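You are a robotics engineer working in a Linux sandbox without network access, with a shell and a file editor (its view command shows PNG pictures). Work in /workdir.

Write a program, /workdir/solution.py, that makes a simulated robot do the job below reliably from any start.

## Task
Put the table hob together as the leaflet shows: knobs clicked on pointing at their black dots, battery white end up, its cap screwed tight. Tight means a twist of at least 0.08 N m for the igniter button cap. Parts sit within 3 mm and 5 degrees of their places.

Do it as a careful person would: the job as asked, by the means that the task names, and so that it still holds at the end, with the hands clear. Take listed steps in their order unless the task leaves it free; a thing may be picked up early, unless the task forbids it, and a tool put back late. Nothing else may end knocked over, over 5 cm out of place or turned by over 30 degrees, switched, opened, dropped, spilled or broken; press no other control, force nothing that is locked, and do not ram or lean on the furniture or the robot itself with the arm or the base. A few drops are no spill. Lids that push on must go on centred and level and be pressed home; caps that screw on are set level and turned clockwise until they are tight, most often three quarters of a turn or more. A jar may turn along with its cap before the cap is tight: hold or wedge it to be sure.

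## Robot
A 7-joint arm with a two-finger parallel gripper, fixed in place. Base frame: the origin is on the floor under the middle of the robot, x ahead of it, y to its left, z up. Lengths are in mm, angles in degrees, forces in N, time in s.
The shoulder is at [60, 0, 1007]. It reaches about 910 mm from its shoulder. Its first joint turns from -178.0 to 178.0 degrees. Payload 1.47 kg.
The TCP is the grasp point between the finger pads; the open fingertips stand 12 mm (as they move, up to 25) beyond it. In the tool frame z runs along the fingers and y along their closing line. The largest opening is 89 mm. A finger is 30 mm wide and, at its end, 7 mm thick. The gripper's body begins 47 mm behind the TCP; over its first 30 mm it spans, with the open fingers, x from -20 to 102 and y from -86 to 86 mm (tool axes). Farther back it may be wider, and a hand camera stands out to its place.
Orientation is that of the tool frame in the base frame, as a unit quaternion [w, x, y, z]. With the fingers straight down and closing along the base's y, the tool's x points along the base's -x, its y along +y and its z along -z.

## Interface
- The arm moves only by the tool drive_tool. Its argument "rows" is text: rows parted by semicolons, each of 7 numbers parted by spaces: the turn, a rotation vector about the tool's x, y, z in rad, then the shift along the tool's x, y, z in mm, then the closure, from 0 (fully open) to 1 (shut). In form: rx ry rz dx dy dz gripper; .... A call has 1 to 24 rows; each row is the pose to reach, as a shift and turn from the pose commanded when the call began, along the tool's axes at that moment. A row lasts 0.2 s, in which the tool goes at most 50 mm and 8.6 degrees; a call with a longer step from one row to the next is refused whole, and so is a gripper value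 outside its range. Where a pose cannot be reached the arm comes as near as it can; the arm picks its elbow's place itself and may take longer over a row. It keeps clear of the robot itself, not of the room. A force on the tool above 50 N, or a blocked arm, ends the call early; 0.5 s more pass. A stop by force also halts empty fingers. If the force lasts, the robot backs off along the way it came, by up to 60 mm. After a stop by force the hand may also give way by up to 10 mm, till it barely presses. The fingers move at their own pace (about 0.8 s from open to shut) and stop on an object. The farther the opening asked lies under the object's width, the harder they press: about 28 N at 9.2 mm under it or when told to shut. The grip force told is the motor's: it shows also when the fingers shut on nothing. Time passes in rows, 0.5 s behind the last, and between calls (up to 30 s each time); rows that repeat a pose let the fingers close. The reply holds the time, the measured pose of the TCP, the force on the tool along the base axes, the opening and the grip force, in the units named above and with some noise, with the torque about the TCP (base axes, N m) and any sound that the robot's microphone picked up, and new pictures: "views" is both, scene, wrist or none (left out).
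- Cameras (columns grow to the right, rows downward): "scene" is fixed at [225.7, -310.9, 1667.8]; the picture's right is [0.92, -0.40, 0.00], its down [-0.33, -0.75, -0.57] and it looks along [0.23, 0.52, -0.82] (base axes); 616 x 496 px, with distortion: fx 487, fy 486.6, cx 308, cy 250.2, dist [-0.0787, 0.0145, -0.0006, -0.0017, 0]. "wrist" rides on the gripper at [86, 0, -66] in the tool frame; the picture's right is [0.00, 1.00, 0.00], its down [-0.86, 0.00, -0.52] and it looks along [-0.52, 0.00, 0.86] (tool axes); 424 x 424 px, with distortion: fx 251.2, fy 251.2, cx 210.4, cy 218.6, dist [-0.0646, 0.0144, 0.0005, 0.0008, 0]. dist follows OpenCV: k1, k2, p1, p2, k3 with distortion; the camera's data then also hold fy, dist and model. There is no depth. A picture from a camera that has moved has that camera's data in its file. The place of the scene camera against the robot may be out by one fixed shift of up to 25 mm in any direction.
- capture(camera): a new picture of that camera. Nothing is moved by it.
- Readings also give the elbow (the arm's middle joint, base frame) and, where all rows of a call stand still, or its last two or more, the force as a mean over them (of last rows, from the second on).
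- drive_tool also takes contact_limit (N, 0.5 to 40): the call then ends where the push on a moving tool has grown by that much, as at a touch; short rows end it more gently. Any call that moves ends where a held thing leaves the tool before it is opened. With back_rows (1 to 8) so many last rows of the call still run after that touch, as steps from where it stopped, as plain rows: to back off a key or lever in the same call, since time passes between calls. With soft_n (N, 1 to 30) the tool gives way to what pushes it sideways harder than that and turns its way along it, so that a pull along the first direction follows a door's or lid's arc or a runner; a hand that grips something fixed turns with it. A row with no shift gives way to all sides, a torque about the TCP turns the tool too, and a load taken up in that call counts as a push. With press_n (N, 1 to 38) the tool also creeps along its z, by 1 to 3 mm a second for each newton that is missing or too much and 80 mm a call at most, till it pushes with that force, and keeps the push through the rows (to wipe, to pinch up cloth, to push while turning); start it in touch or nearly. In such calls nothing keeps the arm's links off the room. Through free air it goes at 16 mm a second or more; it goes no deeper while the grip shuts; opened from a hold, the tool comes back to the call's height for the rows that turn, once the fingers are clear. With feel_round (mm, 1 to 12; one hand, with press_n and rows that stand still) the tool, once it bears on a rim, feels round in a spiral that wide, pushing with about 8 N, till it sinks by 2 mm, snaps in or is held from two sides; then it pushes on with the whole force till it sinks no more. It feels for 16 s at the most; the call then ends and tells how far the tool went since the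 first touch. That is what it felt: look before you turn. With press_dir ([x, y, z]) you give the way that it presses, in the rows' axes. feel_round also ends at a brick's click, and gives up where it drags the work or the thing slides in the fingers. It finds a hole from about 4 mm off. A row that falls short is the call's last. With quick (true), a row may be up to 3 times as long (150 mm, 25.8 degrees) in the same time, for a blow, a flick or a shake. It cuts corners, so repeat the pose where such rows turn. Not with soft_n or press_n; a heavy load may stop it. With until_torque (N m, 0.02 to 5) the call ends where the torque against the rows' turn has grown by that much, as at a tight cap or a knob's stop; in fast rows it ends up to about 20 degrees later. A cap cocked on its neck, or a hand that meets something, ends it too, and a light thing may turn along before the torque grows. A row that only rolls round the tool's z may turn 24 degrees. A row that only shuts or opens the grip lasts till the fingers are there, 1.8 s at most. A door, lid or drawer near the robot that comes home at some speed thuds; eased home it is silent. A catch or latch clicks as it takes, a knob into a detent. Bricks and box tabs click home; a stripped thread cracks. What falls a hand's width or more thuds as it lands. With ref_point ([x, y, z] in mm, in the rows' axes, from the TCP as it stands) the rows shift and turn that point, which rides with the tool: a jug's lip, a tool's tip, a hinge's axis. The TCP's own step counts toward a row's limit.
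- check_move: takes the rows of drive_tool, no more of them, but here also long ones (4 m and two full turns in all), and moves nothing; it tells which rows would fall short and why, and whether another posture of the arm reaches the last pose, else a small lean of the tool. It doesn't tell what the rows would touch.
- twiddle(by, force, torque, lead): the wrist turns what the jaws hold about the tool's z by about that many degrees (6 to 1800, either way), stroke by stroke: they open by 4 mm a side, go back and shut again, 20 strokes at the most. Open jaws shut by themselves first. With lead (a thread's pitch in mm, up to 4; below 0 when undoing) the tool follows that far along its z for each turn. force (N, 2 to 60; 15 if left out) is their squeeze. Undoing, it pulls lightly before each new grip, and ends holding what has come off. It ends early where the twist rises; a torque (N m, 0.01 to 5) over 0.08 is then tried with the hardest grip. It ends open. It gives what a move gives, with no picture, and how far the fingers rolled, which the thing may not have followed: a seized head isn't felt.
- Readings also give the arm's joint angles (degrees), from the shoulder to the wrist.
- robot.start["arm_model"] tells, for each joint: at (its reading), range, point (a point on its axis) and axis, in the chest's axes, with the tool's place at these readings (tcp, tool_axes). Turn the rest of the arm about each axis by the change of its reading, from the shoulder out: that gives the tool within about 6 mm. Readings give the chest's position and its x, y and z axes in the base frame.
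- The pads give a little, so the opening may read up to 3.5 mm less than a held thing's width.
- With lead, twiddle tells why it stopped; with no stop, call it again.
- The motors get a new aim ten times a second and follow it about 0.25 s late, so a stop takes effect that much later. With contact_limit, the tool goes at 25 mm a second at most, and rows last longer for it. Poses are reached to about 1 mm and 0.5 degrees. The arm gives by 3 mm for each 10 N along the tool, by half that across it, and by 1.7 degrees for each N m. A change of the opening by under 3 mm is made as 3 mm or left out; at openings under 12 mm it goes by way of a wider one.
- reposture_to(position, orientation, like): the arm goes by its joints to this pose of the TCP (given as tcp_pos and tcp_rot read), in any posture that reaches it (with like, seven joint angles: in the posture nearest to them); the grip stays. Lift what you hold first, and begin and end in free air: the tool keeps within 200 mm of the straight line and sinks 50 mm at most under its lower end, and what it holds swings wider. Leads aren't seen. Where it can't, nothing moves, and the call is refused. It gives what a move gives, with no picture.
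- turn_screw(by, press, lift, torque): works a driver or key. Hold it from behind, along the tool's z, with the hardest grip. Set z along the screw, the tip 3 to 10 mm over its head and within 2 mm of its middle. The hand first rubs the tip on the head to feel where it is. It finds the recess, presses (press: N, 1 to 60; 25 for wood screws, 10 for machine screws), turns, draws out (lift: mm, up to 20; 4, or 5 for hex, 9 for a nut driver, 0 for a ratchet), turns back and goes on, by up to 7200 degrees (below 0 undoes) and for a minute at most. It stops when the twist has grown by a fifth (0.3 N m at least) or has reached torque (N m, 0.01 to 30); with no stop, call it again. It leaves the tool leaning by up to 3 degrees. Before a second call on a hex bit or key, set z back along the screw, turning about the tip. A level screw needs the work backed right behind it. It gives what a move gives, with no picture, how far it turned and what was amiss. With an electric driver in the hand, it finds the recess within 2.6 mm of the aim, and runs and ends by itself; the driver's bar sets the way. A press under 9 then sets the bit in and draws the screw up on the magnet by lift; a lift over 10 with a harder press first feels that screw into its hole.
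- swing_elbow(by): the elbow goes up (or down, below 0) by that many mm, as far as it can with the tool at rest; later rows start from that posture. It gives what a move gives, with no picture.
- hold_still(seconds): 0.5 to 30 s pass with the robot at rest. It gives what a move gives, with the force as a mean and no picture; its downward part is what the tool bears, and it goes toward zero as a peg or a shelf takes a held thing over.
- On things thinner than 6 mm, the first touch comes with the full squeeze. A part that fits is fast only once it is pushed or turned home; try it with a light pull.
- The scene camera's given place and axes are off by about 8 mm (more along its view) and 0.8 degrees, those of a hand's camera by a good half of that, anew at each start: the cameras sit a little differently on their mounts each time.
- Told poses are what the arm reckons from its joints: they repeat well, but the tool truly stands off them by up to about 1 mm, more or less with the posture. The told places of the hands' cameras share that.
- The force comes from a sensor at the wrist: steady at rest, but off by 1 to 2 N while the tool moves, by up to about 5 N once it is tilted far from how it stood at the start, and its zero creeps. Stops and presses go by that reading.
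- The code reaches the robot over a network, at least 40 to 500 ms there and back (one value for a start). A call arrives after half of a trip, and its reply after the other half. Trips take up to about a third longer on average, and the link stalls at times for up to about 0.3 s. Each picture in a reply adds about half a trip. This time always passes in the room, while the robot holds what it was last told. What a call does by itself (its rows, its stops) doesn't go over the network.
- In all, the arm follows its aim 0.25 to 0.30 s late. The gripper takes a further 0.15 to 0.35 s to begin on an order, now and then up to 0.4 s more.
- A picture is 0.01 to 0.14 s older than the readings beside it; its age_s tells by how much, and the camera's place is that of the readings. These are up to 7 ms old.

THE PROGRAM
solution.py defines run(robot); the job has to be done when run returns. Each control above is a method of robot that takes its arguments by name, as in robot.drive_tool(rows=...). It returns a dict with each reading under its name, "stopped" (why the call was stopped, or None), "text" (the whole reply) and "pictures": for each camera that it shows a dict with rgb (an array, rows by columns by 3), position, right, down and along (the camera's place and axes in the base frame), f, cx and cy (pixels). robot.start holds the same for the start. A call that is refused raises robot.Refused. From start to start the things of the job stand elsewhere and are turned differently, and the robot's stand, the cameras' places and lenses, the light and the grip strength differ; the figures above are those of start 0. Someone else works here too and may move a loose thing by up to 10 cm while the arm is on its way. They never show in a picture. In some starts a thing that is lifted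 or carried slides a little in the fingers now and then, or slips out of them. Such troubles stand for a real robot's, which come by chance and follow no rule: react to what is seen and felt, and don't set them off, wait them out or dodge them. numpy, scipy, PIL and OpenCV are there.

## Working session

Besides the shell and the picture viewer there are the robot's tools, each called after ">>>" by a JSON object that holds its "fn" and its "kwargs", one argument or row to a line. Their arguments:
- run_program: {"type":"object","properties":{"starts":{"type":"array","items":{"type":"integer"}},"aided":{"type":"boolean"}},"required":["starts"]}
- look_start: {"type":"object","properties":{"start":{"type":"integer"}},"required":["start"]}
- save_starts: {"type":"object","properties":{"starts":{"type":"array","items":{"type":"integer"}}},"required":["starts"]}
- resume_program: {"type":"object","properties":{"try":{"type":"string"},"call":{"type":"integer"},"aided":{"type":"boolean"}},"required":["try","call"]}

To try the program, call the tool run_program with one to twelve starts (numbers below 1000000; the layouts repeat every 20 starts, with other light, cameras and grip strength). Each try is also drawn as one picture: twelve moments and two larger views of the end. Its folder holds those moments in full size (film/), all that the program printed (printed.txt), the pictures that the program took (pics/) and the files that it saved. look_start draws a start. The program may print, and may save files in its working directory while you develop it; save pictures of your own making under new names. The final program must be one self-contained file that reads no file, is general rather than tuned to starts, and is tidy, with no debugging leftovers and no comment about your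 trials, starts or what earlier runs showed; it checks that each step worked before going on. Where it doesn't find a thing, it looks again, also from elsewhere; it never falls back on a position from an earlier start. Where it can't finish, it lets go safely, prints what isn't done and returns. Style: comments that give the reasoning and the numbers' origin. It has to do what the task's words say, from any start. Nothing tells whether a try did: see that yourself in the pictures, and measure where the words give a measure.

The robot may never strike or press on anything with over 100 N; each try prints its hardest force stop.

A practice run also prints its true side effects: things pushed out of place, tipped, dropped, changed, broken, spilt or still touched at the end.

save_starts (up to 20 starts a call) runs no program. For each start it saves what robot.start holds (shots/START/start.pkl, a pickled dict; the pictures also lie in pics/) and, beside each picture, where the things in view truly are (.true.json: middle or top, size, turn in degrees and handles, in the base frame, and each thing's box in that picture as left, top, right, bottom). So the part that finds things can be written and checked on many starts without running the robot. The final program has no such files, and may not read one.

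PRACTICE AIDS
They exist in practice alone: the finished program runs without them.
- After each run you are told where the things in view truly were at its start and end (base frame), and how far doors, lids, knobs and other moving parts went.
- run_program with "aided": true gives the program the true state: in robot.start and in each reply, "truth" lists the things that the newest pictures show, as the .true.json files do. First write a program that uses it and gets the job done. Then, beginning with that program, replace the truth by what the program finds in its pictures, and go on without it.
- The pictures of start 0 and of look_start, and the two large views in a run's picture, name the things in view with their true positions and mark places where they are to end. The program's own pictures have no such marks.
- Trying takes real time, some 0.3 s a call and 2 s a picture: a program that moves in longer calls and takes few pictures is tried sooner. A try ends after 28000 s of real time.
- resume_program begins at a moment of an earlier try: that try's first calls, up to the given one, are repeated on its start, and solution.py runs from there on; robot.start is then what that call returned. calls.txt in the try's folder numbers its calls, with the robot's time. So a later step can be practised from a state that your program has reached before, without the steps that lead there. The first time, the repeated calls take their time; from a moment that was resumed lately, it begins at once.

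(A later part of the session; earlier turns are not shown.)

```bash
cd /workdir; cat src/f_parts.py src/g_plan.py
```

```text
# ---------------------------------------------------------------------------------------------
# Finding the loose parts
# ---------------------------------------------------------------------------------------------

def grey_gain(view, hob):
    """Channel gains that take out the colour cast; the bare burners serve as a grey card."""
    tops = np.vstack([ring(20, BURNER_TOP, centre=centre, span=(-50, 230))[:, :3]
                      for centre in (LARGE, SMALL)])
    grey = np.median(sample(view.rgb, view.project(carry(hob, tops))[None])[0], axis=0)
    return (grey.mean() / grey).astype(np.float32)


def colours(view, gain):
    """How far each pixel is PLAIN (without colour), DARK (plain as well), RED or BLUE. Wood and
    enamel, the grounds that parts lie on, are none of these."""
    red, green, blue = np.moveaxis(view.rgb * gain, -1, 0)
    # Balanced wood has a warmth of 0.23 and a redness of 0.1, the enamel -0.1 and -0.13.
    warmth, redness = (red - blue) / (red + blue + 10), (red - green) / (red + green + 10)
    is_red, is_blue = np.interp(redness, (0.2, 0.3), (0, 1)), np.interp(-warmth, (0.2, 0.3), (0, 1))
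    plain = np.interp(warmth, (0.09, 0.17), (1, 0)) * np.interp(redness, (-0.07, -0.04), (0, 1))
    # Black parts reach 0.6 of the ground's brightness where they gleam; bare metal is brighter.
    light = (red + green + blue) / np.percentile((red + green + blue)[plain < 0.5], 60)
    plain *= 1 - is_blue
    dark = plain * np.interp(light, (0.6, 0.9), (1, 0))
    return np.dstack([plain, dark, is_red, is_blue]).astype(np.float32)


class Atlas:
    """A grid of points above a floor, in the hob's frame, with the share of pictures that show
    each colour there. A point inside a part has the part's colour from every side."""

    CELL = 3.0
    LEVELS = np.arange(1.5, 54, 5.0)

    def __init__(self, views, gain, hob, floor, x_range, y_range):
        self.hob, self.floor = hob, floor
        self.points = self.grid(np.arange(*x_range, self.CELL), np.arange(*y_range, self.CELL))
        self.points += floor * UP
        total, self.count = 0, 0
        top = carry(hob, [(*corner, HOB_TOP) for corner in
                          rectangle(-HOB_HALF[0], HOB_HALF[0], -HOB_HALF[1], HOB_HALF[1])])
        top = np.vstack([line(a, b, spacing=20)[:, :3] for a, b in zip(top, np.roll(top, 1, 0))])
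        for view in views:
            mask = view.mask.copy()
            if floor < HOB_TOP:
                cv2.fillPoly(mask, [np.clip(view.project(top), -5000, 5000).astype(np.int32)], 0)
            pixels = view.project(carry(hob, self.points))
            seen = sample(mask, pixels)
            total += sample(colours(view, gain), pixels) * seen[..., None]
            self.count += seen
        self.shares = np.moveaxis(total, -1, 0).copy() / np.maximum(self.count, 1)
        self.filled = np.minimum(self.shares[[PLAIN, RED, BLUE]].sum(0), 1)
        # The cells in which the middle of a part may lie.
        self.open = True

    def grid(self, xs, ys):
        return np.stack(np.meshgrid(self.LEVELS, ys, xs, indexing="ij")[::-1], -1)

    def average(self, values, stencil):
        """The mean of the values under a stencil, for each place of the stencil on the floor."""
        return sum(cv2.filter2D(level, -1, cut.astype(np.float32) / stencil.sum())
                   for level, cut in zip(values, stencil) if cut.any())

    def merit(self, kind, rest):
        """For each place, how well a part in this pose is filled and has bare ground around it."""
        cells = int((max(kind.radius, kind.height / 2) + 12) / self.CELL)
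        offsets = np.arange(-cells, cells + 1) * self.CELL
        points = carry(inverse(rest), self.grid(offsets, offsets))
        distance = np.min([solid.distance(points) for solid in kind.solids], axis=0)
        inside = distance < 0
        around = (distance > 5) & (distance < 10) & inside.any((1, 2))[:, None, None]
        coloured = inside if kind.painted is None else kind.painted.distance(points) < 0
        body = self.average(self.filled, inside) + self.average(self.shares[kind.colour], coloured)
        return body / 2 - self.average(self.filled, around)

    def likely_places(self, kind, rest, count):
        """The best few places for a part in this resting pose, as merits and poses."""
        yaws = (0, 22, 45, 67) if kind is SUPPORT else (0,)
        if 5 < tilt_of(rest) < 175:
            yaws = range(0, 360, 20)
        rests = [upright(yaw=yaw) @ rest for yaw in yaws]
        merits = np.array([self.merit(kind, frame) for frame in rests])
        merit, which = merits.max(0), merits.argmax(0)
        peaks = np.argwhere((merit == ndimage.maximum_filter(merit, 7)) & (merit > 0.1) & self.open)
        peaks = sorted(map(tuple, peaks), key=lambda peak: -merit[peak])[:count]
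        return [(merit[peak], self.hob @ pose((*self.points[0][peak][:2], self.floor))
                 @ rests[which[peak]]) for peak in peaks]

    def bare(self):
        """The cells where bare ground was seen."""
        return (self.count[1] > 0.5) & (self.filled[1] < 0.5)


def best_views(views, kind, frame, count):
    """The pictures that show the most of a part, and largest."""
    def worth(view):
        seen = sample(view.mask, view.project(carry(frame, kind.edges[::3, :3]))[None]).mean()
        return seen / np.linalg.norm(view.camera[:3, 3] - frame[:3, 3])
    return sorted(views, key=worth, reverse=True)[:count]


def shows_turn(views, kind, frame, others):
    """Is there a picture with the part's marks in full view? Half hidden ones mislead a fit."""
    marks = moved_edges(frame, kind.edges[kind.is_mark])
    solids = [*moved_solids(frame, kind.solids), *others]
    return bool(kind.period) and any(
        view.visible(marks, solids).sum() > max(0.8 * view.visible(marks).sum(), 8)
        for view in views)


def find_spin(views, kind, frame, turns, others):
    """The turn about its own axis at which an upright part's marks show best."""
    if not kind.period or toppled(frame):
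        return frame
    return search(views, kind.edges[kind.is_mark], spun(frame, turns), level_shifts(1, 1),
                  kind.solids, others)


def find_turn(views, kind, frame, others):
    """The same out of all turns. The slots in a head's crown have edges like its notch's, but only
    through the notch does the ground's colour show: by 0.07 in warmth or more, elsewhere 0.02."""
    turns = np.arange(0, kind.period, 4)
    if kind in (LARGE_HEAD, SMALL_HEAD):
        circle = np.array([carry(upright(yaw=turn), (0, 4 - kind.radius, 11.5)) for turn in turns])
        circle = moved_edges(frame, np.c_[circle, np.zeros((len(turns), 9))])
        tint, count = np.zeros(len(turns)), 1
        for view in views:
            seen = view.visible(circle, [*moved_solids(frame, kind.solids), *others])
            red, _, blue = sample(view.rgb, view.project(circle[:, :3])[None])[0].T
            warmth = (red - blue) / (red + blue + 10)
            if seen.sum() > 20:
                tint, count = tint + seen * (warmth - np.median(warmth[seen])), count + seen
        tint = np.abs(ndimage.uniform_filter1d(tint / count, 3, mode="wrap"))
        if tint.max() > 0.035:
            frame, turns = frame @ upright(yaw=turns[tint.argmax()]), range(-6, 7, 2)
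    return find_spin(views, kind, frame, turns, others)


def match_near(views, kind, guess, others):
    """The pose of a part that rests as guessed, to within 5 mm and a small turn, and the share
    of its edges found."""
    edges, hiding = kind.edges_at(guess), (kind.solids, others)
    turn = 3 * (60 < tilt_of(guess) < 175 or shows_turn(views, kind, guess, others))
    spread = (3, 3, 0, 0, 0, turn)
    results = [fit(views, edges, guess, spread, *hiding, (3, 2, 1.5))]
    if results[0][1] < 0.85:
        frames = turned(guess, np.arange(-5, 6) * turn if turn else [0])
        frame = search(views, edges, frames, level_shifts(5, 1), *hiding)
        results.append(fit(views, edges, frame, spread, *hiding, (3, 2, 1.5)))
    return max(results, key=lambda result: result[1])


def match_standing(views, kind, guess, others):
    """The same for a part that stands level, with any turn."""
    hiding = (kind.solids, others)
    frame = search(views, kind.edges[~kind.is_mark], [guess], level_shifts(4, 1), *hiding)
    if kind in (LARGE_CAP, SMALL_CAP):
        # Upside down, a cap looks like an upright one that has sunk 5 mm into the ground.
        sunk = fit(views, kind.edges, raised(frame, -2.5), (3, 3, 4, 0, 0, 0), *hiding)[0]
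        if sunk[2, 3] < guess[2, 3] - 2.5:
            frame = upright(*sunk[:2, 3], guess[2, 3]) @ kind.at_rest(*kind.falls[0])
    return match_near(views, kind, find_turn(views, kind, frame, others), others)


def match_fallen(views, kind, guess, others):
    """The same for a part that lies about as guessed, or is propped up on something."""
    hiding = (kind.solids, others)
    if toppled(guess):
        edges, frames = kind.contours, turned(guess, range(-10, 11, 5))
        frame = search(views, edges, frames, level_shifts(6, 1.5), *hiding)
        resting = match_near(views, kind, find_turn(views, kind, frame, others), others)
    else:
        edges, resting = kind.edges[~kind.is_mark], match_standing(views, kind, guess, others)
        leans = [nudged(guess, (0, 0, 0, *lean, 0)) for lean in lattice((-5, 0, 5), (-5, 0, 5))]
        frame = search(views, edges, leans, level_shifts(9, 1.5, range(-4, 13, 2)), *hiding)
    frame = fit(views, edges, frame, (3, 3, 3, 3, 3, 1), *hiding)[0]
    frame = find_turn(views, kind, frame, others)
    propped = fit(views, kind.edges_at(guess), frame, (2, 2, 2, 2, 2, 1), *hiding, (3, 2, 1.5))
    # A freer fit always finds a few edges more; it counts only where it is clearly better.
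    return propped if propped[1] > resting[1] + 0.1 or 5 < tilt_of(guess) < 60 else resting


def match_held(view, kind, grip, others):
    """The tool's pose on a held part, which may have slid, swung or turned between the pads since
    grip was measured, and the share of its edges found."""
    tool, hiding = view.tool, (kind.solids, others)
    guess = tool @ inverse(grip)
    # The two wide parts are held off their middle and sag; the others sit square in the pads.
    lean, turn = 2 if kind.radius > 50 else 0.4, 2 * shows_turn([view], kind, guess, others)
    frame, share = fit([view], kind.edges, guess, (1.5, 1.5, 1, lean, lean, turn), *hiding)
    pads = tool @ pose((0, 0, 18))
    slides = lattice(range(-9, 10), (-1, 0, 1), range(-6, 16)) @ tool[:3, :3].T
    for swings, margin in (((0,), 0.06), ((-4, 4, -8, 8, -13, 13, -19, 19), 0.1)):
        if share < 0.88:
            frames = [pads @ pose(turn=(0, swing, 0)) @ inverse(pads) @ guess for swing in swings]
            slid = search([view], kind.edges, frames, slides, *hiding)
            slid = fit([view], kind.edges, slid, (3, 3, 3, lean, lean, turn), *hiding)
            frame, share = slid if slid[1] > share + margin else (frame, share)
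    if turn:
        marks, spread = kind.edges[kind.is_mark], (0, 0, 0, 0, 0, 2)
        guesses = (frame, find_spin([view], kind, frame, range(-21, 22, 3), others))
        kept, twisted = (fit([view], marks, each, spread, *hiding, (2.5, 1.5)) for each in guesses)
        note("marks", round(kept[1], 2), round(twisted[1], 2), round(difference(frame, kept[0])[5], 1), round(difference(frame, twisted[0])[5], 1))
        frame = twisted[0] if twisted[1] > kept[1] + 0.2 else frame
    return inverse(frame) @ tool, share


# ---------------------------------------------------------------------------------------------
# Choosing how to take hold of a part
# ---------------------------------------------------------------------------------------------

class Hold:
    """Where the fingertips close on a part that lies in the pose rest.

    width: what lies between the pads. opening: how wide they come and go. yaws: the ways that
    the hand may face, best first. leans: the pitches to try, in this order.
    """

    def __init__(self, tips, width, opening, yaws=(0,), leans=(0, 8, 16), roll=0.0, rest=np.eye(4)):
        self.tips, self.width, self.opening = np.array(tips, float), width, opening
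        self.yaws, self.leans, self.roll, self.rest = yaws, leans, roll, rest

    def grip(self, yaw, pitch):
        """The tool's pose in the part's frame. The lower corner of a pitched finger, 15 mm from
        its middle, keeps the tips' level and comes towards their place."""
        sine, cosine = np.sin(np.radians(pitch)), np.cos(np.radians(pitch))
        tips = self.tips + carry(upright(yaw=yaw), (15 * sine * cosine, 0, 15 * abs(sine)))
        tool = tool_pose(tips, yaw, pitch, self.roll * np.cos(np.radians(yaw)))
        return inverse(self.rest) @ tool @ pose((0, 0, -tip_reach(self.width)))


# Heads are taken by the crown, with the fingers at least 55 degrees away from the pin's notch,
# and best with the notch towards the camera.
BESIDE_NOTCH = (107, 73, 125, 55, 90, 116, 64, 270, 253, 287, 235, 305)
HOLDS = {
    # The rim flares by 9.3 degrees; with the pads set along it the dish hangs level.
    DISH: Hold((0, 60.3, 4.5), 4, 18, (0, 180), roll=-9.3),
    LARGE_HEAD: Hold((0, 0, 14.5), 51.4, 66, BESIDE_NOTCH),
    SMALL_HEAD: Hold((0, 0, 14.5), 37.4, 52, BESIDE_NOTCH),
    LARGE_CAP: Hold((0, 0, 2), 58, 70),
    SMALL_CAP: Hold((0, 0, 2), 44, 56),
    # An arm is taken by its flat sides, with the leg in the grip too against swinging.
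    SUPPORT: Hold((39, 39, 30), 6, 24, (45, 225), (0, 10, 20, 30, 38)),
    # The bar's flats set the knob's turn exactly.
    KNOB: Hold((0, 0, 9.5), 14.6, 30, (270, 90)),
    BATTERY: Hold((0, 0, 27), 14, 32),
    IGNITER: Hold((0, 0, 10), 30, 44),
}
# For toppled parts: the height on their axis at which they are widest or balance, and the ways to
# let them go, as a tilt and a height over the table. A part rights itself from a tilt at which
# its middle is still over its foot; one that is upside down may have to be laid on its side first.
# Flat ones can be turned by about 100 degrees before the hand camera would meet the table.
FLIPS = ((70, 0), (70, 8), (70, 16), (76, 16), (76, 26))
RIGHTING = {BATTERY: (31, [(0, 0)]), IGNITER: (17, [(0, 0), (20, 0), (90, 0)]),
            KNOB: (4, [(0, 0), (25, 0), (45, 0), (45, 8), (90, 0), (80, 12)]),
            LARGE_CAP: (9, FLIPS), SMALL_CAP: (9, FLIPS),
            LARGE_HEAD: (11.5, FLIPS), SMALL_HEAD: (11.5, FLIPS)}


class Plan:
    """One carry: the hold, the tool's pose on the part, and the part's poses before and after."""

    def __init__(self, merit, hold, grip, source, target):
        self.merit, self.hold, self.grip = merit, hold, grip
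        self.source, self.target = source, target


def alike(kind, frame):
    """The poses that a part cannot be told apart in."""
    return spun(frame, range(0, 360, kind.period or 15))


def rating(tool, points, solids):
    """How good a tool pose is: mm of room for the hand there and on its way, less small charges
    for a wrist near its end or an arm near full stretch. None if out of reach or without room."""
    if not (in_reach(tool) and in_reach(raised(tool, 90))):
        return None
    placed, is_finger = carry(tool, points), points[:, 2] > -15
    if clearance(placed, solids, 1) < 0.5:
        return None
    # The fingertips are meant to come close to the ground, so their last 8 mm do not count.
    placed[is_finger, 2] = np.maximum(placed[is_finger, 2], placed[is_finger, 2].min() + 8)
    room = clearance(np.vstack([placed, placed[is_finger] + 20 * UP]), solids, 10)
    room = min(room, clearance(wrist_point(tool)[None], solids, LINK_RADIUS + 10) - LINK_RADIUS)
    charges = 2 * (wrist_angle(tool) / 160) ** 4 + max(0, stretch(tool) - 590) / 15
    return room - charges if room > 0.5 else None


def plans_for(holds, sources, targets, solids):
    """Ways to carry a part with one of these holds from one of the sources to one of the targets,
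    best first. A leaning hand is worked out only when the more upright ones do not serve."""
    waiting = []

    def best(places, hold, grip, count):
        points = hand_points(hold.opening)
        rated = [(rating(place @ grip, points, solids), place) for place in places]
        return sorted((entry for entry in rated if entry[0] is not None),
                      key=lambda entry: -entry[0])[:count]

    for lean in holds[0].leans:
        for hold, pitch in product(holds, {lean, -lean}):
            for rank, yaw in enumerate(hold.yaws):
                grip = hold.grip(yaw, pitch)
                starts = best(sources, hold, grip, 4)
                ends = best(targets, hold, grip, 2) if starts else []
                for (a, source), (b, target) in product(starts, ends):
                    merit = min(a, b) + 0.1 * (a + b) - lean / 4 - rank / 2
                    waiting.append(Plan(merit, hold, grip, source, target))
        waiting.sort(key=lambda plan: -plan.merit)
        while waiting and waiting[0].merit > 3 - lean / 4:
            yield waiting.pop(0)
    yield from waiting


def seating_plans(kind, frame, seat, solids):
    if not toppled(frame):
        yield from plans_for([HOLDS[kind]], alike(kind, frame), alike(kind, seat), solids)


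def moving_plans(kind, frame, spots, solids):
    """Ways to bring an upright part that cannot go straight to its seat to one of the free spots.
    For that it may be taken from any side and with more lean; a knob then goes by its disc."""
    hold = Hold((0, 0, 1.5), 38, 50) if kind is KNOB else HOLDS[kind]
    sides = [[yaw] for yaw in range(0, 360, 20)] if kind.period == 360 else [hold.yaws]
    holds = [Hold(hold.tips, hold.width, hold.opening, yaws, (0, 10, 20, 30, 40), hold.roll)
             for yaws in sides]
    # Within 60 degrees of the spots' turn, which is the hob's, the wrist can take it on from there.
    targets = [place for spot in spots for place in turned(spot, range(-60, 61, 30))]
    return plans_for(holds, alike(kind, frame), targets, solids)


def righting_plans(kind, frame, spots, solids):
    """Ways to set a toppled part on one of the free spots: upright if possible, else less tilted
    than it is, else only turned so that the leaning hand can get at it next time."""
    _, tilt, spin = Rotation.from_matrix(frame[:3, :3]).as_euler("ZXZ", degrees=True)
    sources, (waist, goals) = [frame], RIGHTING[kind]
    if tilt > 170:
        # Upside down it can be taken from any side, but a pad on a head's notch has no firm hold.
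        tilt, spin = 179.9, 0
        sources = spun(frame, [turn for turn in range(0, 360, 15)
                               if not kind.period or abs(wrapped(turn, 180)) < 55])
    rest = kind.at_rest(tilt, spin)

    def hold_at(height, aside, width, yaws, leans):
        x, y, z = carry(rest, (0, 0, height))
        return Hold((x + aside, y, max(z - 9, 1.5)), width, width + 15, yaws, leans, rest=rest)

    def places(goal, height=0):
        return [raised(place @ kind.at_rest(goal, spin), height)
                for spot in spots for place in turned(spot, range(0, 360, 20))]

    hold = hold_at(waist, 0, 2 * kind.radius, (90, 270), (0, 25, 32, 40, 47, 54, 58))
    for goal, height in goals:
        if goal < tilt - 20:
            yield from plans_for([hold], sources, places(goal, height), solids)
    # A cylinder that has rolled against something is taken end to end, by the pads' edges.
    holds = [hold_at(waist, 0, 2 * kind.radius, (90, 270), (0, 12, 24, 36))]
    if kind.painted and tilt < 100:
        holds += [hold_at(kind.height / 2, aside, kind.height, (0, 180), ())
                  for aside in (0, -10, 10)]
    targets = [place for place in places(tilt)
               if (rating(place @ hold.grip(270, -50), hand_points(hold.opening), solids) or 0) > 4]
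    yield from plans_for(holds, sources, targets, solids)


def helping_plans(kind, frame, spots, solids):
    if not toppled(frame):
        return moving_plans(kind, frame, spots, solids)
    return righting_plans(kind, frame, spots, solids) if kind in RIGHTING else ()
```

```bash
cd /workdir; cat src/h_bench.py
```

```text
# ---------------------------------------------------------------------------------------------
# What stands on the table, and the hand's ways above it
# ---------------------------------------------------------------------------------------------

class Part:
    def __init__(self, kind, frame):
        self.kind, self.pose, self.seated = kind, frame, False
        self.span = np.hypot(kind.radius, kind.height / 2)

    @property
    def middle(self):
        return carry(self.pose, (0, 0, self.kind.height / 2))

    @property
    def solids(self):
        return moved_solids(self.pose, self.kind.solids)


KIT = {DISH: 2, LARGE_HEAD: 1, SMALL_HEAD: 1, LARGE_CAP: 1, SMALL_CAP: 1, SUPPORT: 2, KNOB: 2,
       BATTERY: 1, IGNITER: 1}
# Camera places (x, y, height, yaw) in the hob's frame. They show the table on three sides of the
# hob at least twice over, and the hob itself from near and far and with the hand turned both ways.
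STATIONS = ((-200, 0, 360, 340), (-200, -170, 360, 0), (30, -190, 300, 0), (20, -30, 250, 0),
            (0, -100, 280, 270), (-20, -30, 250, 180), (-30, -190, 300, 180),
            (220, -170, 360, 180), (250, 0, 360, 190))
TABLE = box((-900, 900), (-400, 400), (-50, 0))
# The TCP's height over the table while the empty hand travels.
CRUISE = 215.0


def headroom(kind):
    """The gap kept under a carried part: it may slide 6 mm in the fingers, or sag by 10 degrees."""
    return 11 + kind.radius / 5


class Bench:
    """The hob, the parts and the obstacles, as the hand camera last showed them."""

    def __init__(self, arm):
        self.arm, self.parts = arm, []
        self.hob = self.gain = self.atlas = None
        self.sides, self.front, self.strangers, self.scenery = (-400.0, 400.0), -300.0, [], []
        # The atlas's cells that showed table, or one of the parts, at the start.
        self.table_cells = True

    def local(self, frame):
        return inverse(self.hob) @ frame

    def hiding(self, part=None):
        """The solids that can hide a part from the camera."""
        return (moved_solids(self.hob, HOB_SOLIDS)
                + [solid for other in self.parts if other is not part for solid in other.solids])

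    def obstacles(self, part):
        """The solids that the hand keeps clear of."""
        return self.hiding(part) + moved_solids(self.hob, [*self.scenery, *self.strangers])

    def station(self, x, y, height, yaw, pitch=-25):
        """A tool pose for a picture from above a place in the hob's frame."""
        point = carry(self.hob, (x, y, 0))
        return drawn_in(camera_over(point, height, yaw_of(self.hob) + yaw, pitch))

    def relax(self):
        """With the upper arm near upright, joints 1 and 3 wind against each other as the arm
        moves, and a leaning hand twists the forearm. They are unwound over the middle of the
        table, where there is room to swing."""
        if np.abs(self.arm.reading["joint angles"][2:5:2]).max() > 50:
            middle = self.station(0, -60, 330, 270, 0)
            # In a wound posture the arm may get only part of the way, which is good enough.
            self.arm.move(*self.route(self.arm.aim, middle, CRUISE + 50))
            self.arm.ease_posture(middle)

    def route(self, start, goal, height):
        """A level way at a height over the table, from above one tool pose to above another. The
        hand turns only where its camera and wrist, which stand out by 200 mm or, when it leans,
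        by up to 310 mm, pass clear of walls and leaflet."""
        ends = [drawn_in(raised(tool, self.hob[2, 3] + height - tool[2, 3]))
                for tool in (start, goal)]
        turning = ends
        # A change of lean by over 15 degrees during the turn could throw the wrist over.
        if np.linalg.norm(start[2, :3] - goal[2, :3]) > np.radians(15):
            turning = [tool_pose(tool[:3, 3], heading(tool)) for tool in ends]
        span = max(200, *(60 + 290 * np.hypot(*tool[:2, 2]) for tool in turning))
        way = []
        for tool in turning:
            x, y = self.local(tool)[:2, 3]
            inward = (np.clip(x, self.sides[0] + span, self.sides[1] - span) - x,
                      min(260 - span - y, 0), 0)
            way.append(drawn_in(shifted(tool, self.hob[:3, :3] @ inward)))
        return [ends[0], *way, ends[1]]

    def fly(self, goal, height):
        self.arm.travel(*self.route(self.arm.aim, goal, height))

    def carrying_route(self, part, grip, width, start, goal):
        """The route for a held part: no higher than it has to be, in case the part slips."""
        points = np.vstack([carry(inverse(grip), part.kind.skin), hand_points(width)[::3]])
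        first, *way = self.route(start, goal, CRUISE)
        swept = np.vstack([carry(tool, points) for tool in self.arm.path(way, first, 15)])
        # Loose parts may have been moved, so one is reckoned with anywhere on the table.
        room = swept[:, 2].min() - self.hob[2, 3] - SUPPORT.height
        for solid in self.hiding(part) + moved_solids(self.hob, self.strangers):
            over = solid.distance(np.c_[swept[:, :2], 0 * swept[:, 2] + solid.frame[2, 3]]) < 10
            room = min(room, swept[over, 2].min(initial=np.inf) - solid.skin(30)[:, 2].max())
        return self.route(start, goal, CRUISE - room + headroom(part.kind))

    def stand_off(self, tool, least, opening):
        """The nearest pose, least mm or more above this one, at which the hand has room to open
        wide for a picture, and how wide. Beside a wall that may be no more than it is now."""
        solids = self.obstacles(None)
        for wide in (FULL_OPENING, (FULL_OPENING + opening) / 2):
            points = carry(tool, hand_points(wide))
            for height in least + np.arange(0, 90, 10):
                if clearance(points + height * UP, solids) > 6:
                    return raised(tool, height), wide
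        return raised(tool, least), opening

    def find_hob(self):
        """Find the hob's colour with the scene camera, or else with the hand camera from above
        several places; then find its edges in a picture from right above it."""
        arm, picture = self.arm, self.arm.robot.start["pictures"]["scene"]
        self.hob = rough_hob(View(picture, np.eye(4)), TABLE_GUESS)
        for direction in (0, -45, 45, 0):
            if self.hob is None:
                point = carry(upright(yaw=direction), (520, 0, TABLE_GUESS))
                arm.travel(camera_over(point, 450, direction + 180))
                self.hob = rough_hob(arm.look(), TABLE_GUESS)
            if self.hob is not None:
                arm.travel(self.station(0, 10, 420, 270, -CAMERA_TILT))
                if abs(arm.reading["joint angles"][2]) > 30:
                    arm.ease_posture(arm.aim)
                view = arm.look()
                self.hob, share = exact_hob(view, self.hob)
                if share > 0.5:
                    return view
                self.hob = rough_hob(view, TABLE_GUESS)
        raise Trouble("the hob was not found")

    def tour(self, shift=0):
        """Pictures from all stations; a shift gives other viewpoints for a second look."""
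        views = []
        for x, y, height, yaw in STATIONS:
            if yaw == 270:
                self.relax()
            self.arm.travel(self.station(x, y + shift, height, yaw + shift / 3))
            views.append(self.arm.look())
        return views

    def survey(self):
        """Find the hob, measure the camera's mounting on it and find the parts."""
        self.arm.set_opening(FULL_OPENING)
        views = [self.find_hob()]
        for shift in (0, -40):
            views += self.tour(shift)
            self.hob, self.arm.mount, share = calibrate(views, self.hob, self.arm.mount)
            if share > 0.6:
                self.gain = grey_gain(views[0], self.hob)
                self.find_parts(views)
                return self.map_room()
        raise Trouble("the pictures of the hob do not agree")

    def look_again(self, shift, hints):
        """Find all loose parts anew."""
        self.relax()
        self.fly(self.station(*STATIONS[4]), CRUISE)
        self.arm.set_opening(FULL_OPENING)
        self.find_parts(self.tour(shift), hints)

    def loose(self, kind):
        return [part for part in self.parts if part.kind is kind and not part.seated]

    def missing(self):
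        return [kind for kind, count in KIT.items()
                if sum(part.kind is kind for part in self.parts) < count]

    def find_parts(self, views, hints=()):
        """Replace the loose parts by those that the pictures show. What does not stand on the
        table has fallen: it is looked for where the hints say, on the hob, toppled and tilted."""
        hints = [*hints, *((part.kind, part.pose) for part in self.parts if not part.seated)]
        self.parts = [part for part in self.parts if part.seated]
        self.atlas = Atlas(views, self.gain, self.hob, 0, (-480, 540), (-380, 210))
        self.atlas.open = self.table_cells
        self.claim(views, match_standing, 0.78, [
            (merit, kind, frame) for kind in self.missing()
            for merit, frame in self.atlas.likely_places(kind, np.eye(4), KIT[kind] + 4)])
        if self.missing():
            top = Atlas(views, self.gain, self.hob, HOB_TOP, (-200, 200), (-140, 140))
            guesses = [(0.7, kind, frame) for kind, frame in hints if kind in self.missing()]
            for kind, atlas in product(self.missing(), (self.atlas, top)):
                for rest in ((0, 0), (12, 0), (24, 0), (38, 0), *kind.falls):
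                    places = atlas.likely_places(kind, kind.at_rest(*rest), 12)
                    guesses += [(merit, kind, frame) for merit, frame in places
                                if not self.taken(kind, frame)][:2]
            self.claim(views, match_fallen, 0.55, guesses)

    def claim(self, views, match, least, guesses):
        """Check guesses by their edges, and take the best that are still free."""
        found, hiding = [], self.hiding()
        for merit, kind, frame in guesses:
            frame, share = match(best_views(views, kind, frame, 3), kind, frame, hiding)
            found.append((share + merit / 2, share, kind, frame))
        for score, share, kind, frame in sorted(found, key=lambda entry: -entry[0]):
            if match is match_fallen and kind in self.missing(): note("fallen", kind.name, round(score, 2), round(share, 2), self.local(frame)[:3, 3].round(), round(tilt_of(frame)))
            if share > least and kind in self.missing() and not self.taken(kind, frame):
                self.parts.append(Part(kind, frame))

    def taken(self, kind, frame):
        """Would a part in this pose lie largely within a known one? On the hob, parts of
        different sorts do nest."""
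        points, middle = carry(frame, kind.skin), Part(kind, frame).middle
        return any(np.mean(np.min([solid.distance(points) for solid in part.solids], 0) < 3) > 0.6
                   or np.linalg.norm(part.middle - middle) < 9
                   for part in self.parts if (part.kind is kind or not part.seated)
                   and apart(part.pose, frame) < part.kind.radius + kind.radius + 20)

    def way_to(self, part):
        """How far each of the atlas's cells is from a part."""
        return np.linalg.norm(carry(self.hob, self.atlas.points[0]) - part.middle, axis=-1)

    def map_room(self):
        """The table's ends, the leaflet, and things on the table that belong to some other job."""
        atlas = self.atlas
        places, bare = atlas.points[0], atlas.bare()
        columns = places[0, bare.mean(0) > 0.1, 0]
        self.sides = (columns.min() - atlas.CELL, columns.max() + atlas.CELL)
        self.front = places[bare.mean(1) > 0.3, 0, 1].min()
        strange = atlas.filled[1] > 0.5
        for part in self.parts:
            strange &= self.way_to(part) > part.span + 15
        self.table_cells = ~strange
        strange &= HOB_SOLIDS[0].distance(places) > 6
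        labels, count = ndimage.label(ndimage.binary_opening(strange, np.ones((4, 4))))
        patches = [places[labels == k + 1][:, :2].astype(np.float32) for k in range(count)]
        # Patches of over 45 mm radius are the floor, the wall and papers. Heights are not known.
        self.strangers = [tube(radius + 3, (0, 45), 0, centre)
                          for centre, radius in map(cv2.minEnclosingCircle, patches)
                          if radius < 45 and centre[1] > self.front]
        # The leaflet's white foot lies behind the hob. It is 420 mm wide and leans by 29 degrees.
        white = ndimage.binary_opening(atlas.filled[0] > 0.8, np.ones((2, 8)))
        foot = places[white & (places[..., 1] > HOB_HALF[1] + 5) & (np.abs(places[..., 0]) < 350)]
        low, high = (foot.min(0), foot.max(0)) if len(foot) > 300 else ((-300, 115), (300, 115))
        leaflet = box((low[0] - 8, high[0] + 8), (0, 200), (-100, 330))
        leaflet = leaflet.moved(pose((0, low[1] - 5, 0), (-27, 0, 0)))
        # Its drawings of the parts must not be taken for the parts.
        self.table_cells &= leaflet.distance(places) > 0
        # A wall may stand at either end of the table.
        walls = [box((x, x + np.sign(x) * 200), (-900, 900), (-100, 900)) for x in self.sides]
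        self.scenery = [TABLE, leaflet, *walls]
        note("ROOM", self.sides, len(self.strangers), np.round(low), np.round(high), len(foot))

    def free_spots(self, part):
        """Level poses on bare table with room around them, well within the arm's reach."""
        places = self.atlas.points[0] * (1, 1, 0)
        way = self.way_to(part)
        bare = (self.atlas.bare() | (way < part.span + 6)) & self.table_cells
        room = ndimage.distance_transform_edt(bare) * self.atlas.CELL - part.span
        away = np.linalg.norm((carry(self.hob, places) - SHOULDER)[..., :2], axis=-1)
        merit = np.minimum(room, 50) - np.abs(away - 440) / 12 - way / 30
        # A part that is let go on its edge may roll 40 mm.
        brink = places[..., 1] < self.front + part.span + 40
        merit[(room < 10) | (np.abs(places[..., 0]) > 360) | brink] = -1000
        merit -= np.maximum(self.sides[0] + 150 - places[..., 0], 0)
        spots = []
        while len(spots) < 5 and merit.max() > -500:
            best = places.reshape(-1, 3)[merit.argmax()]
            spots.append(self.hob @ upright(*best))
            merit[np.linalg.norm(places - best, axis=-1) < 70] = -1000
        return spots
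```

```bash
cd /workdir; cat src/i_job.py src/z_dev.py
```

```text
# ---------------------------------------------------------------------------------------------
# The job
# ---------------------------------------------------------------------------------------------

class Step:
    """A part and its place on the hob.

    height: of its foot when it is home. short: how far above that it is let go, pushed or screwed
    on. entry: how far above that again it can first touch. on: the sort of part that centres it.
    """

    def __init__(self, words, kind, centre, height, entry, short=0.0, on=None):
        self.words, self.kind, self.entry, self.short, self.on = words, kind, entry, short, on
        self.seat = upright(*centre, height)


# The leaflet's order. Heights are those of parts that were felt home.
STEPS = (
    Step("left drip dish", DISH, LARGE, HOB_TOP, 25),
    Step("right drip dish", DISH, SMALL, HOB_TOP, 25),
    Step("large burner head", LARGE_HEAD, LARGE, 67.3, 11),
    Step("small burner head", SMALL_HEAD, SMALL, 67.3, 11),
    Step("large burner cap", LARGE_CAP, LARGE, 86.9, 7, on=LARGE_HEAD),
    Step("small burner cap", SMALL_CAP, SMALL, 86.9, 7, on=SMALL_HEAD),
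    Step("left pan support", SUPPORT, LARGE, HOB_TOP, 15, on=DISH),
    Step("right pan support", SUPPORT, SMALL, HOB_TOP, 15, on=DISH),
    Step("left knob", KNOB, STEMS[0], 65, 12, 1.4),
    Step("right knob", KNOB, STEMS[1], 65, 12, 1.4),
    # The fingers stop above the well's rim, and the battery slides down the rest of the well.
    Step("battery", BATTERY, WELL, 39.5, 21, 14),
    Step("igniter button cap", IGNITER, WELL, 65, 19, 6),
)
# A slip, a part that has to be stood up again and one that someone moves each take an attempt.
ATTEMPTS = 10


def misfit_of(kind, frame, seat):
    """How far a part lies from its seat: mm aside, mm too high, degrees of lean and of turn."""
    turn = wrapped(yaw_of(frame) - yaw_of(seat), kind.period) if kind.period else 0.0
    return apart(frame, seat), frame[2, 3] - seat[2, 3], tilt_of(frame), abs(turn)


def is_home(kind, frame, seat):
    """The task allows 3 mm and 5 degrees; the margin is for the camera's own error."""
    aside, high, lean, turn = misfit_of(kind, frame, seat)
    return aside < 2.4 and high < 2.4 and lean < 4 and turn < 4


class Job:
    def __init__(self, robot):
        self.arm = Arm(robot)
        self.bench = Bench(self.arm)
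        # The part in the hand, the plan that it was taken by, and the tool's pose on it.
        self.held = self.plan = self.grip = None
        # The steps that are done, with part and seat; tool poses at which the fingers were blocked.
        self.done, self.blocked = {}, []

    # ----- Taking hold -----

    def choose(self, parts, plans_of):
        """The first part with a plan that the arm can follow from here, and that plan."""
        bench = self.bench
        for part in parts:
            solids = bench.obstacles(part)
            for plan in islice(plans_of(part, solids), 60):
                start, end = plan.source @ plan.grip, plan.target @ plan.grip
                if any(np.abs(difference(start, tool)).max() < 7 for tool in self.blocked):
                    continue
                way = [*bench.route(self.arm.aim, start, CRUISE), start,
                       *bench.carrying_route(part, plan.grip, plan.hold.width, start, end), end]
                if self.arm.can_pass(way, solids):
                    note("plan", round(plan.merit, 1), [(round(wrist_angle(t)), round(tilt_of(t @ FINGERS_DOWN)), round(stretch(t))) for t in (start, end)], round(tilt_of(plan.source)), round(tilt_of(plan.target)))
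                    return part, plan
        return None, None

    def pick(self, part, plan):
        """Measure a part from close by, since someone may have moved it, and grip it."""
        arm, bench, hold = self.arm, self.bench, plan.hold
        self.plan, part.pose, tool = plan, plan.source, plan.source @ plan.grip
        # From 60 mm the part is large in the picture and lies near its middle.
        above, opening = bench.stand_off(tool, 60, hold.opening)
        arm.set_opening(opening)
        bench.fly(tool, max(CRUISE, above[2, 3] - bench.hob[2, 3]))
        arm.travel(above)
        views, hiding = [arm.look()], bench.hiding(part)
        frame, share = match_near(views, part.kind, part.pose, hiding)
        note("look", difference(part.pose, frame).round(1)[[0, 1, 5]], round(share, 2), round(above[2, 3] - tool[2, 3]), round(opening))
        if share < 0.5:
            raise Trouble("it is not where it was seen")
        if part.kind is KNOB:
            better = find_spin(views, KNOB, frame, (0, 180), hiding)
            if better[:3, 0] @ frame[:3, 0] < 0:
                raise Trouble("its stripe points the other way")
        part.pose = plan.source = frame
        tool = frame @ plan.grip
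        arm.set_opening(hold.opening)
        arm.travel(raised(tool, above[2, 3] - tool[2, 3]))
        if arm.move(tool, stride=5, contact_limit=5) and arm.pose[2, 3] > tool[2, 3] + 2:
            self.blocked.append(tool)
            raise Trouble("the fingers met something on their way down")
        arm.set_opening(0)
        note("gripped", arm.opening, round(wrapped(heading(arm.pose) - yaw_of(part.pose))), round(tilt_of(arm.pose @ FINGERS_DOWN)))
        if not self.has_grip() or arm.opening > hold.width + 4:
            raise Trouble(f"the fingers closed to {arm.opening:.0f} mm, not on the part")
        self.held, self.grip = part, inverse(part.pose) @ arm.pose

    def has_grip(self):
        """The pads give, so the opening reads up to 3.5 mm less than a part's width."""
        return self.arm.opening > max(self.plan.hold.width - 4, 1)

    def check_grip(self):
        """Measure how the held part sits in the fingers now; returns the picture."""
        part, view = self.held, self.arm.look()
        if not self.has_grip():
            raise Trouble("it slipped out of the fingers")
        grip, share = match_held(view, part.kind, self.grip, self.bench.hiding(part))
        note("held", difference(view.tool @ inverse(self.grip), view.tool @ inverse(grip)).round(1), round(share, 2))
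        if share > 0.5:
            self.grip = grip
        part.pose = self.arm.pose @ inverse(self.grip)
        return view

    def carry_over(self, target):
        self.arm.travel(*self.bench.carrying_route(self.held, self.grip, self.plan.hold.width,
                                                   self.arm.aim, target @ self.grip))

    # ----- Setting down -----

    def seat_in(self, view, seat):
        """Where a seat lies by the hob's edges in this very picture. Against a part in the same
        picture, the errors of the arm and of the camera drop out."""
        bench = self.bench
        hiding = [solid for part in bench.parts for solid in part.solids]
        hob, share = fit([view], HOB_EDGES, bench.hob, (1, 1, 0, 0, 0, 0.05), HOB_SOLIDS, hiding,
                         (3, 2, 1.5))
        note("hob", difference(bench.hob, hob).round(1)[:2], round(share, 2))
        return hob @ bench.local(seat) if share > 0.55 else seat

    def aim_at(self, seat, height):
        """Hold the part level at a height over its seat; returns the seat as seen from there."""
        arm, seen = self.arm, seat
        for _ in range(3):
            arm.travel(raised(seen @ self.grip, height))
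            seen = self.seat_in(self.check_grip(), seat)
            error = difference(arm.pose, raised(seen @ self.grip, height))
            if np.linalg.norm(error[:3]) < 2 and np.linalg.norm(error[3:]) < 2:
                break
        arm.travel(raised(seen @ self.grip, height))
        return seen

    def lower(self, seat):
        """Go down till the part bears; did it get as low as the seat? A touch on a chamfer stops
        the arm too, so it goes on for as long as it still sinks."""
        arm, goal = self.arm, seat @ self.grip
        for _ in range(4):
            before = arm.pose[2, 3]
            stopped = arm.move(raised(goal, -3), stride=2.5, contact_limit=4)
            note("lower", round(arm.pose[2, 3] - goal[2, 3], 1), arm.reading["ft_force"], bool(stopped))
            if stopped and "left the tool" in stopped:
                raise Trouble("it slipped out of the fingers")
            if arm.pose[2, 3] < goal[2, 3] + 1.2:
                return True
            if not stopped or arm.pose[2, 3] > before - 0.7:
                break
        return False

    def settles(self, seat):
        """Lower the part into its seat. Where it bears early, it may have slid in the fingers."""
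        if self.lower(seat):
            self.held.pose = self.arm.pose @ inverse(self.grip)
            return True
        self.check_grip()
        note("set", np.round(misfit_of(self.held.kind, self.held.pose, seat), 1))
        return is_home(self.held.kind, self.held.pose, seat)

    def insert(self, step, seat):
        """Set the held part into its seat. Where it catches, a small part feels round for it; a
        wide one, which that would lever out of the fingers, is aimed anew."""
        arm, height = self.arm, step.entry + headroom(step.kind)
        for _ in range(3):
            seen = self.aim_at(seat, height)
            if self.settles(seen):
                return
            if step.kind.radius < 50:
                arm.drive([arm.aim] * 3, press_n=8, feel_round=3)
                note("feel", arm.reading["text"][:0], arm.reading["stopped"])
                if self.settles(seen):
                    return
            arm.travel(raised(arm.aim, seen[2, 3] + height - self.held.pose[2, 3]))
        raise Trouble("it does not go into its place")

    def set_down(self, target):
        """Carry the held part to a place outside the seats and let it go there."""
        self.carry_over(target)
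        self.arm.travel(raised(target @ self.grip, 15))
        self.lower(target)
        self.let_go()

    def click_on(self):
        """Push the held knob down its stem, harder each time, till it is heard to snap."""
        for force in (22, 30, 38, None):
            if "snap" in self.arm.heard or "click" in self.arm.heard:
                return
            if force:
                self.arm.move(raised(self.arm.aim, -22), stride=2.5, contact_limit=force)
                note("push", force, self.arm.reading["ft_force"])
        raise Trouble("it does not click on")

    def screw_tight(self, cap, seat):
        """Screw the cap down in strokes of three quarters of a turn, with a light push.

        The thread's pitch is 2 mm and it runs for three turns. Asked for 6 mm under the cap's
        width, the fingers slip at about 0.35 N m, so they cannot strip it.
        """
        arm, foot = self.arm, levelled(cap.pose)
        for _ in range(9):
            arm.set_opening(HOLDS[IGNITER].opening)
            self.held = None
            start = tool_pose(carry(foot, (0, 0, 13 + tip_reach(30))), bearing(foot) + 180 + 135)
            arm.travel(raised(start, arm.aim[2, 3] - start[2, 3]), start)
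            arm.set_opening(24)
            start = arm.aim
            stopped = arm.drive([start @ upright(yaw=11.25 * k) for k in range(1, 25)],
                                press_n=5, until_torque=0.15)
            stroke = (heading(start) - heading(arm.pose) + 10) % 360 - 10
            foot[2, 3] = max(foot[2, 3] - stroke / 180, seat[2, 3])
            note("stroke", round(stroke), round(arm.pose[2, 3] - start[2, 3], 1), arm.reading["wrist_torque"][2], arm.opening, bool(stopped))
            # A stop in the first half of the thread is a cocked cap; the next grip levels it.
            if stopped and foot[2, 3] < seat[2, 3] + 3 and self.twist_holds():
                return
        raise Trouble("it does not get tight")

    def twist_holds(self):
        """After a stop the hand springs back by up to 20 degrees, so turn on in small steps. The
        twist has to stay well over the 0.08 N m asked for; a reading scatters by 0.03 N m."""
        arm, twists = self.arm, []
        for _ in range(15):
            arm.drive([arm.aim @ upright(yaw=2)] * 2)
            twists.append(arm.reading["wrist_torque"][2])
            if sum(twists[-2:]) / 2 > 0.19:
                note("twist", twists)
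                return True
        note("twist", twists)
        # Weak fingers slip before that; the mean of many readings then has to tell.
        return np.mean(twists[-8:]) > 0.11

    def let_go(self):
        """Open just enough, rise till the fingers are clear of everything, and open wide."""
        arm, bench = self.arm, self.bench
        if self.plan and arm.opening < self.plan.hold.opening:
            arm.set_opening(self.plan.hold.opening)
        self.held = None
        least = max(bench.hob[2, 3] + 165 - arm.aim[2, 3], 0)
        above, opening = bench.stand_off(arm.aim, least, arm.opening)
        arm.travel(drawn_in(above))
        arm.set_opening(opening)

    # ----- Checking -----

    def sits_in(self, view, part, seat):
        """Does this picture show the part level in its seat?"""
        kind, hiding = part.kind, self.bench.hiding(part)
        seen = self.seat_in(view, seat)
        guess = upright(*part.pose[:2, 3], seat[2, 3], yaw_of(part.pose))
        turn = 3 * shows_turn([view], kind, guess, hiding)
        frame, share = fit([view], kind.edges, guess, (2, 2, 0.1, 0, 0, turn), kind.solids, hiding)
        note("confirm", np.round(misfit_of(kind, frame, seen), 1)[[0, 3]], round(share, 2), turn)
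        if share < 0.55 or not is_home(kind, frame, seen):
            return False
        part.pose = seat @ inverse(seen) @ frame
        return True

    def seen_in(self, part, seat):
        """Look at a part from above, from several sides if need be; is it in its seat?"""
        bench = self.bench
        for yaw in (290, 200):
            bench.fly(bench.station(*bench.local(seat)[:2, 3], 280, yaw, -15), CRUISE)
            if self.sits_in(self.arm.look(), part, seat):
                return True
        return False

    def review(self):
        """The steps whose parts are no longer seen in their places. The battery is shut in."""
        bench, views = self.bench, []
        for x, yaw in ((-70, 290), (80, 250)):
            bench.fly(bench.station(x, -60, 300, yaw, -15), CRUISE)
            views.append(self.arm.look())

        def in_place(part, seat):
            return (any(self.sits_in(view, part, seat)
                        for view in best_views(views, part.kind, seat, 2))
                    or self.seen_in(part, seat))

        return [step for step, (part, seat) in self.done.items()
                if part.kind is not BATTERY and not in_place(part, seat)]

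    # ----- One step of the leaflet -----

    def seat_of(self, step):
        seat = self.bench.hob @ step.seat
        for part in self.bench.parts:
            if part.seated and part.kind is step.on and apart(part.pose, seat) < 5:
                # Half way there lies within both the play on that part and the task's 3 mm.
                seat[:2, 3] = (seat[:2, 3] + part.pose[:2, 3]) / 2
        return seat

    def attempt(self, step):
        """Returns the part once it is in its seat, or None if it had to be laid better first."""
        arm, bench, kind, seat = self.arm, self.bench, step.kind, self.seat_of(step)
        parts = sorted(bench.loose(kind), key=lambda part: apart(part.pose, seat))
        if not parts:
            raise Trouble("it was not found")
        bench.relax()
        # An earlier attempt may have left it there. The igniter's cap may then have caught its
        # thread and must not be pulled; a knob is put on anew, since only its click tells.
        if kind is IGNITER and is_home(kind, parts[0].pose, raised(seat, step.short)):
            bench.fly(tool_pose(seat[:3, 3], bearing(seat) + 180 + 135), CRUISE)
            return self.finish(step, parts[0], seat)
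        if kind is not KNOB and is_home(kind, parts[0].pose, seat) and self.seen_in(parts[0], seat):
            return parts[0]
        part, plan = self.choose(parts, lambda part, solids:
                                 seating_plans(kind, part.pose, seat, solids))
        if plan:
            self.pick(part, plan)
            self.carry_over(plan.target)
            arm.heard = ""
            self.insert(step, raised(plan.target, step.short))
            return self.finish(step, part, plan.target)
        part, plan = self.choose(parts, lambda part, solids:
                                 helping_plans(kind, part.pose, bench.free_spots(part), solids))
        if not plan:
            raise Trouble("the hand cannot take it as it lies")
        self.pick(part, plan)
        self.set_down(plan.target)
        return None

    def finish(self, step, part, seat):
        """Make a part that was set into its seat fast, let it go and look at it."""
        if part.kind is KNOB:
            self.click_on()
        if part.kind is IGNITER:
            self.screw_tight(part, seat)
        part.pose = raised(part.pose, seat[2, 3] - part.pose[2, 3])
        self.let_go()
        # What has clicked on or got tight is not pulled off again; the last review judges it.
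        if (self.sits_in(self.arm.look(), part, seat) or self.seen_in(part, seat)
                or part.kind in (KNOB, IGNITER)):
            return part
        raise Trouble("it is not seen in its place")

    def get_clear(self):
        """After a trouble: put a held part back where it came from, and lift the open hand."""
        if self.held and self.has_grip():
            try:
                return self.set_down(self.plan.source)
            except Trouble as trouble:
                print(f"While putting it back: {trouble}")
        return self.let_go()

    def complete(self, step, fresh=True):
        """Try a step till it is done. Unless all is as last seen, it begins with a look round."""
        bench = self.bench
        for attempt in range(ATTEMPTS):
            note("STEP", step.words, attempt, self.arm.reading["time_s"])
            try:
                if attempt or not fresh:
                    self.get_clear()
                    bench.look_again(-40 * (attempt % 3 == 2), [(step.kind, self.seat_of(step))])
                part = self.attempt(step)
                if part:
                    part.seated, self.done[step] = True, (part, self.seat_of(step))
                    return True
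            except (Trouble, self.arm.robot.Refused) as trouble:
                print(f"{step.words}: {trouble}")
        self.get_clear()
        return False

    def assemble(self):
        self.bench.survey()
        if all(self.complete(step) for step in STEPS):
            note("STEP review 0 0")
            for step in self.review():
                self.done.pop(step)[0].seated = False
                # The other parts are covered or fast by now; a support can still be set right.
                if step.kind is SUPPORT:
                    self.complete(step, fresh=False)
        self.bench.fly(self.bench.station(0, -60, 330, 270, 0), CRUISE + 50)


def run(robot):
    job = Job(robot)
    try:
        job.assemble()
    except (Trouble, robot.Refused) as trouble:
        print(f"Stopped: {trouble}")
    left = [step.words for step in STEPS if step not in job.done]
    print("Not done: " + ", ".join(left) if left else "The hob is together.")

import pickle
LOG=open('log.txt','w')
def note(*a): print(*a,file=LOG,flush=True)
_print=print
def print(*a,**k):
    _print(*a,**k)
    if 'file' not in k: _print('!!',*a,file=LOG,flush=True)
_look=Arm.look; _n=[0]
def _l(self):
    picture=self.robot.capture(camera="wrist")["pictures"]["wrist"]; _n[0]+=1
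    import sys; tag=sys._getframe(1).f_code.co_name
    pickle.dump(dict(pic=picture,w=self.opening,mount=self.mount),open(f'{_n[0]:03d}_{tag}.pkl','wb'))
    if tag not in('tour',): _print(f'[{_n[0]}]',end=' ',file=LOG)
    return View(picture,self.mount,self.opening)
Arm.look=_l
_fp=Bench.find_parts
def _f(self,views,hints=()):
    _fp(self,views,hints)
    note('PARTS',_n[0],'hob',self.hob[:3,3].round(1),round(yaw_of(self.hob),1),'mount',difference(np.eye(4),self.arm.mount).round(1),'sides',self.sides,'strangers',len(self.strangers),'missing',[k.name for k in self.missing()])
    note('   ',[(p.kind.name[:7],*self.local(p.pose)[:3,3].round().astype(int).tolist(),round(tilt_of(p.pose))) for p in self.parts if not p.seated])
    pickle.dump((self.hob,self.arm.mount,self.gain,[(p.kind.name,p.pose,p.seated) for p in self.parts]),open(f'state{_n[0]:03d}.pk','wb'))
Bench.find_parts=_f

import time as _t, collections as _c
class _Proxy:
    def __init__(s,r): s._r=r; s.start=r.start; s.Refused=r.Refused; s.T=_c.Counter(); s.N=_c.Counter()
    def __getattr__(s,k):
        def f(**a):
            t=_t.time()
            try:
                r=getattr(s._r,k)(**a)
                if r.get('heard'): note('HEARD',r['heard'],r['time_s'])
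                if r.get('stopped') and 'left the tool' in r['stopped']: note('SLIP at',r['tcp_pos'],r['time_s'])
                return r
            finally: s.T[k]+=_t.time()-t; s.N[k]+=1
        return f
_run=run
def run(robot):
    p=_Proxy(robot); t=_t.time(); c=_t.process_time()
    try: _run(p)
    finally: note('WALL',round(_t.time()-t),'cpu',round(_t.process_time()-c),{k:(p.N[k],round(v)) for k,v in p.T.items()},_t.strftime('%H:%M:%S'))

import os as _os, re as _re
_m=_re.search(r'start(\d+)',_os.getcwd()); _S=int(_m.group(1)) if _m else -1
note('CWD',_os.getcwd(),_S)
_rng=np.random.default_rng(abs(_S))
_DROPS={1:[BATTERY,IGNITER,KNOB],2:[DISH,SUPPORT,LARGE_CAP,KNOB],3:[LARGE_HEAD,SMALL_HEAD,SMALL_CAP,IGNITER]}.get(_S//1000,[])[:]
_co=Job.carry_over
def _c2(self,target):
    k=self.held.kind
    if k in _DROPS and self.bench.local(target)[2,3]>30:
        _DROPS.remove(k); arm=self.arm
        way=self.bench.carrying_route(self.held,self.grip,self.plan.hold.width,arm.aim,target@self.grip); P=arm.path(way,arm.aim,40); n=len(arm.path(way[:1],arm.aim,40)); i=min(max(n+int(_rng.integers(-3,3)),1),len(P)-1)
        P=P[:i+4][:24]; R=arm.rows(P).split('; '); c=1-self.plan.hold.opening/FULL_OPENING
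        R=[r if j<i else r.rsplit(' ',1)[0]+f' {c:.3f}' for j,r in enumerate(R)]
        arm.call('drive_tool',rows='; '.join(R)); note('DROP',k.name,i,n); arm.set_opening(0); raise Trouble('forced drop')
    return _co(self,target)
Job.carry_over=_c2

_FLIP={4:[LARGE_HEAD,SMALL_CAP,IGNITER],5:[SMALL_HEAD,LARGE_CAP,KNOB]}.get(_S//1000,[])[:]
_at=Job.attempt
def _a2(self,step):
    k=step.kind
    if k not in _FLIP: return _at(self,step)
    _FLIP.remove(k); bench=self.bench; bench.relax()
    def plans(part,solids):
        spots=bench.free_spots(part); sp=90*(k is KNOB); rest=k.at_rest(0,sp); x,y,z=carry(rest,(0,0,RIGHTING[k][0]))
        hold=Hold((x,y,max(z-9,1.5)),2*k.radius,2*k.radius+15,(90,270),(32,40,47,54,58),rest=rest)
        src=spun(part.pose,[0] if k.period else range(0,360,15))
        for goal,h in ((112,16),(106,16),(104,26)):
            yield from plans_for([hold],src,[raised(p@k.at_rest(goal,sp),h) for s in spots for p in turned(s,range(0,360,20))],solids)
    part,plan=self.choose(bench.loose(k),plans)
    note('DROP flip',k.name,bool(plan))
    if not plan: return _at(self,step)
    self.pick(part,plan); self.set_down(plan.target)
Job.attempt=_a2
```

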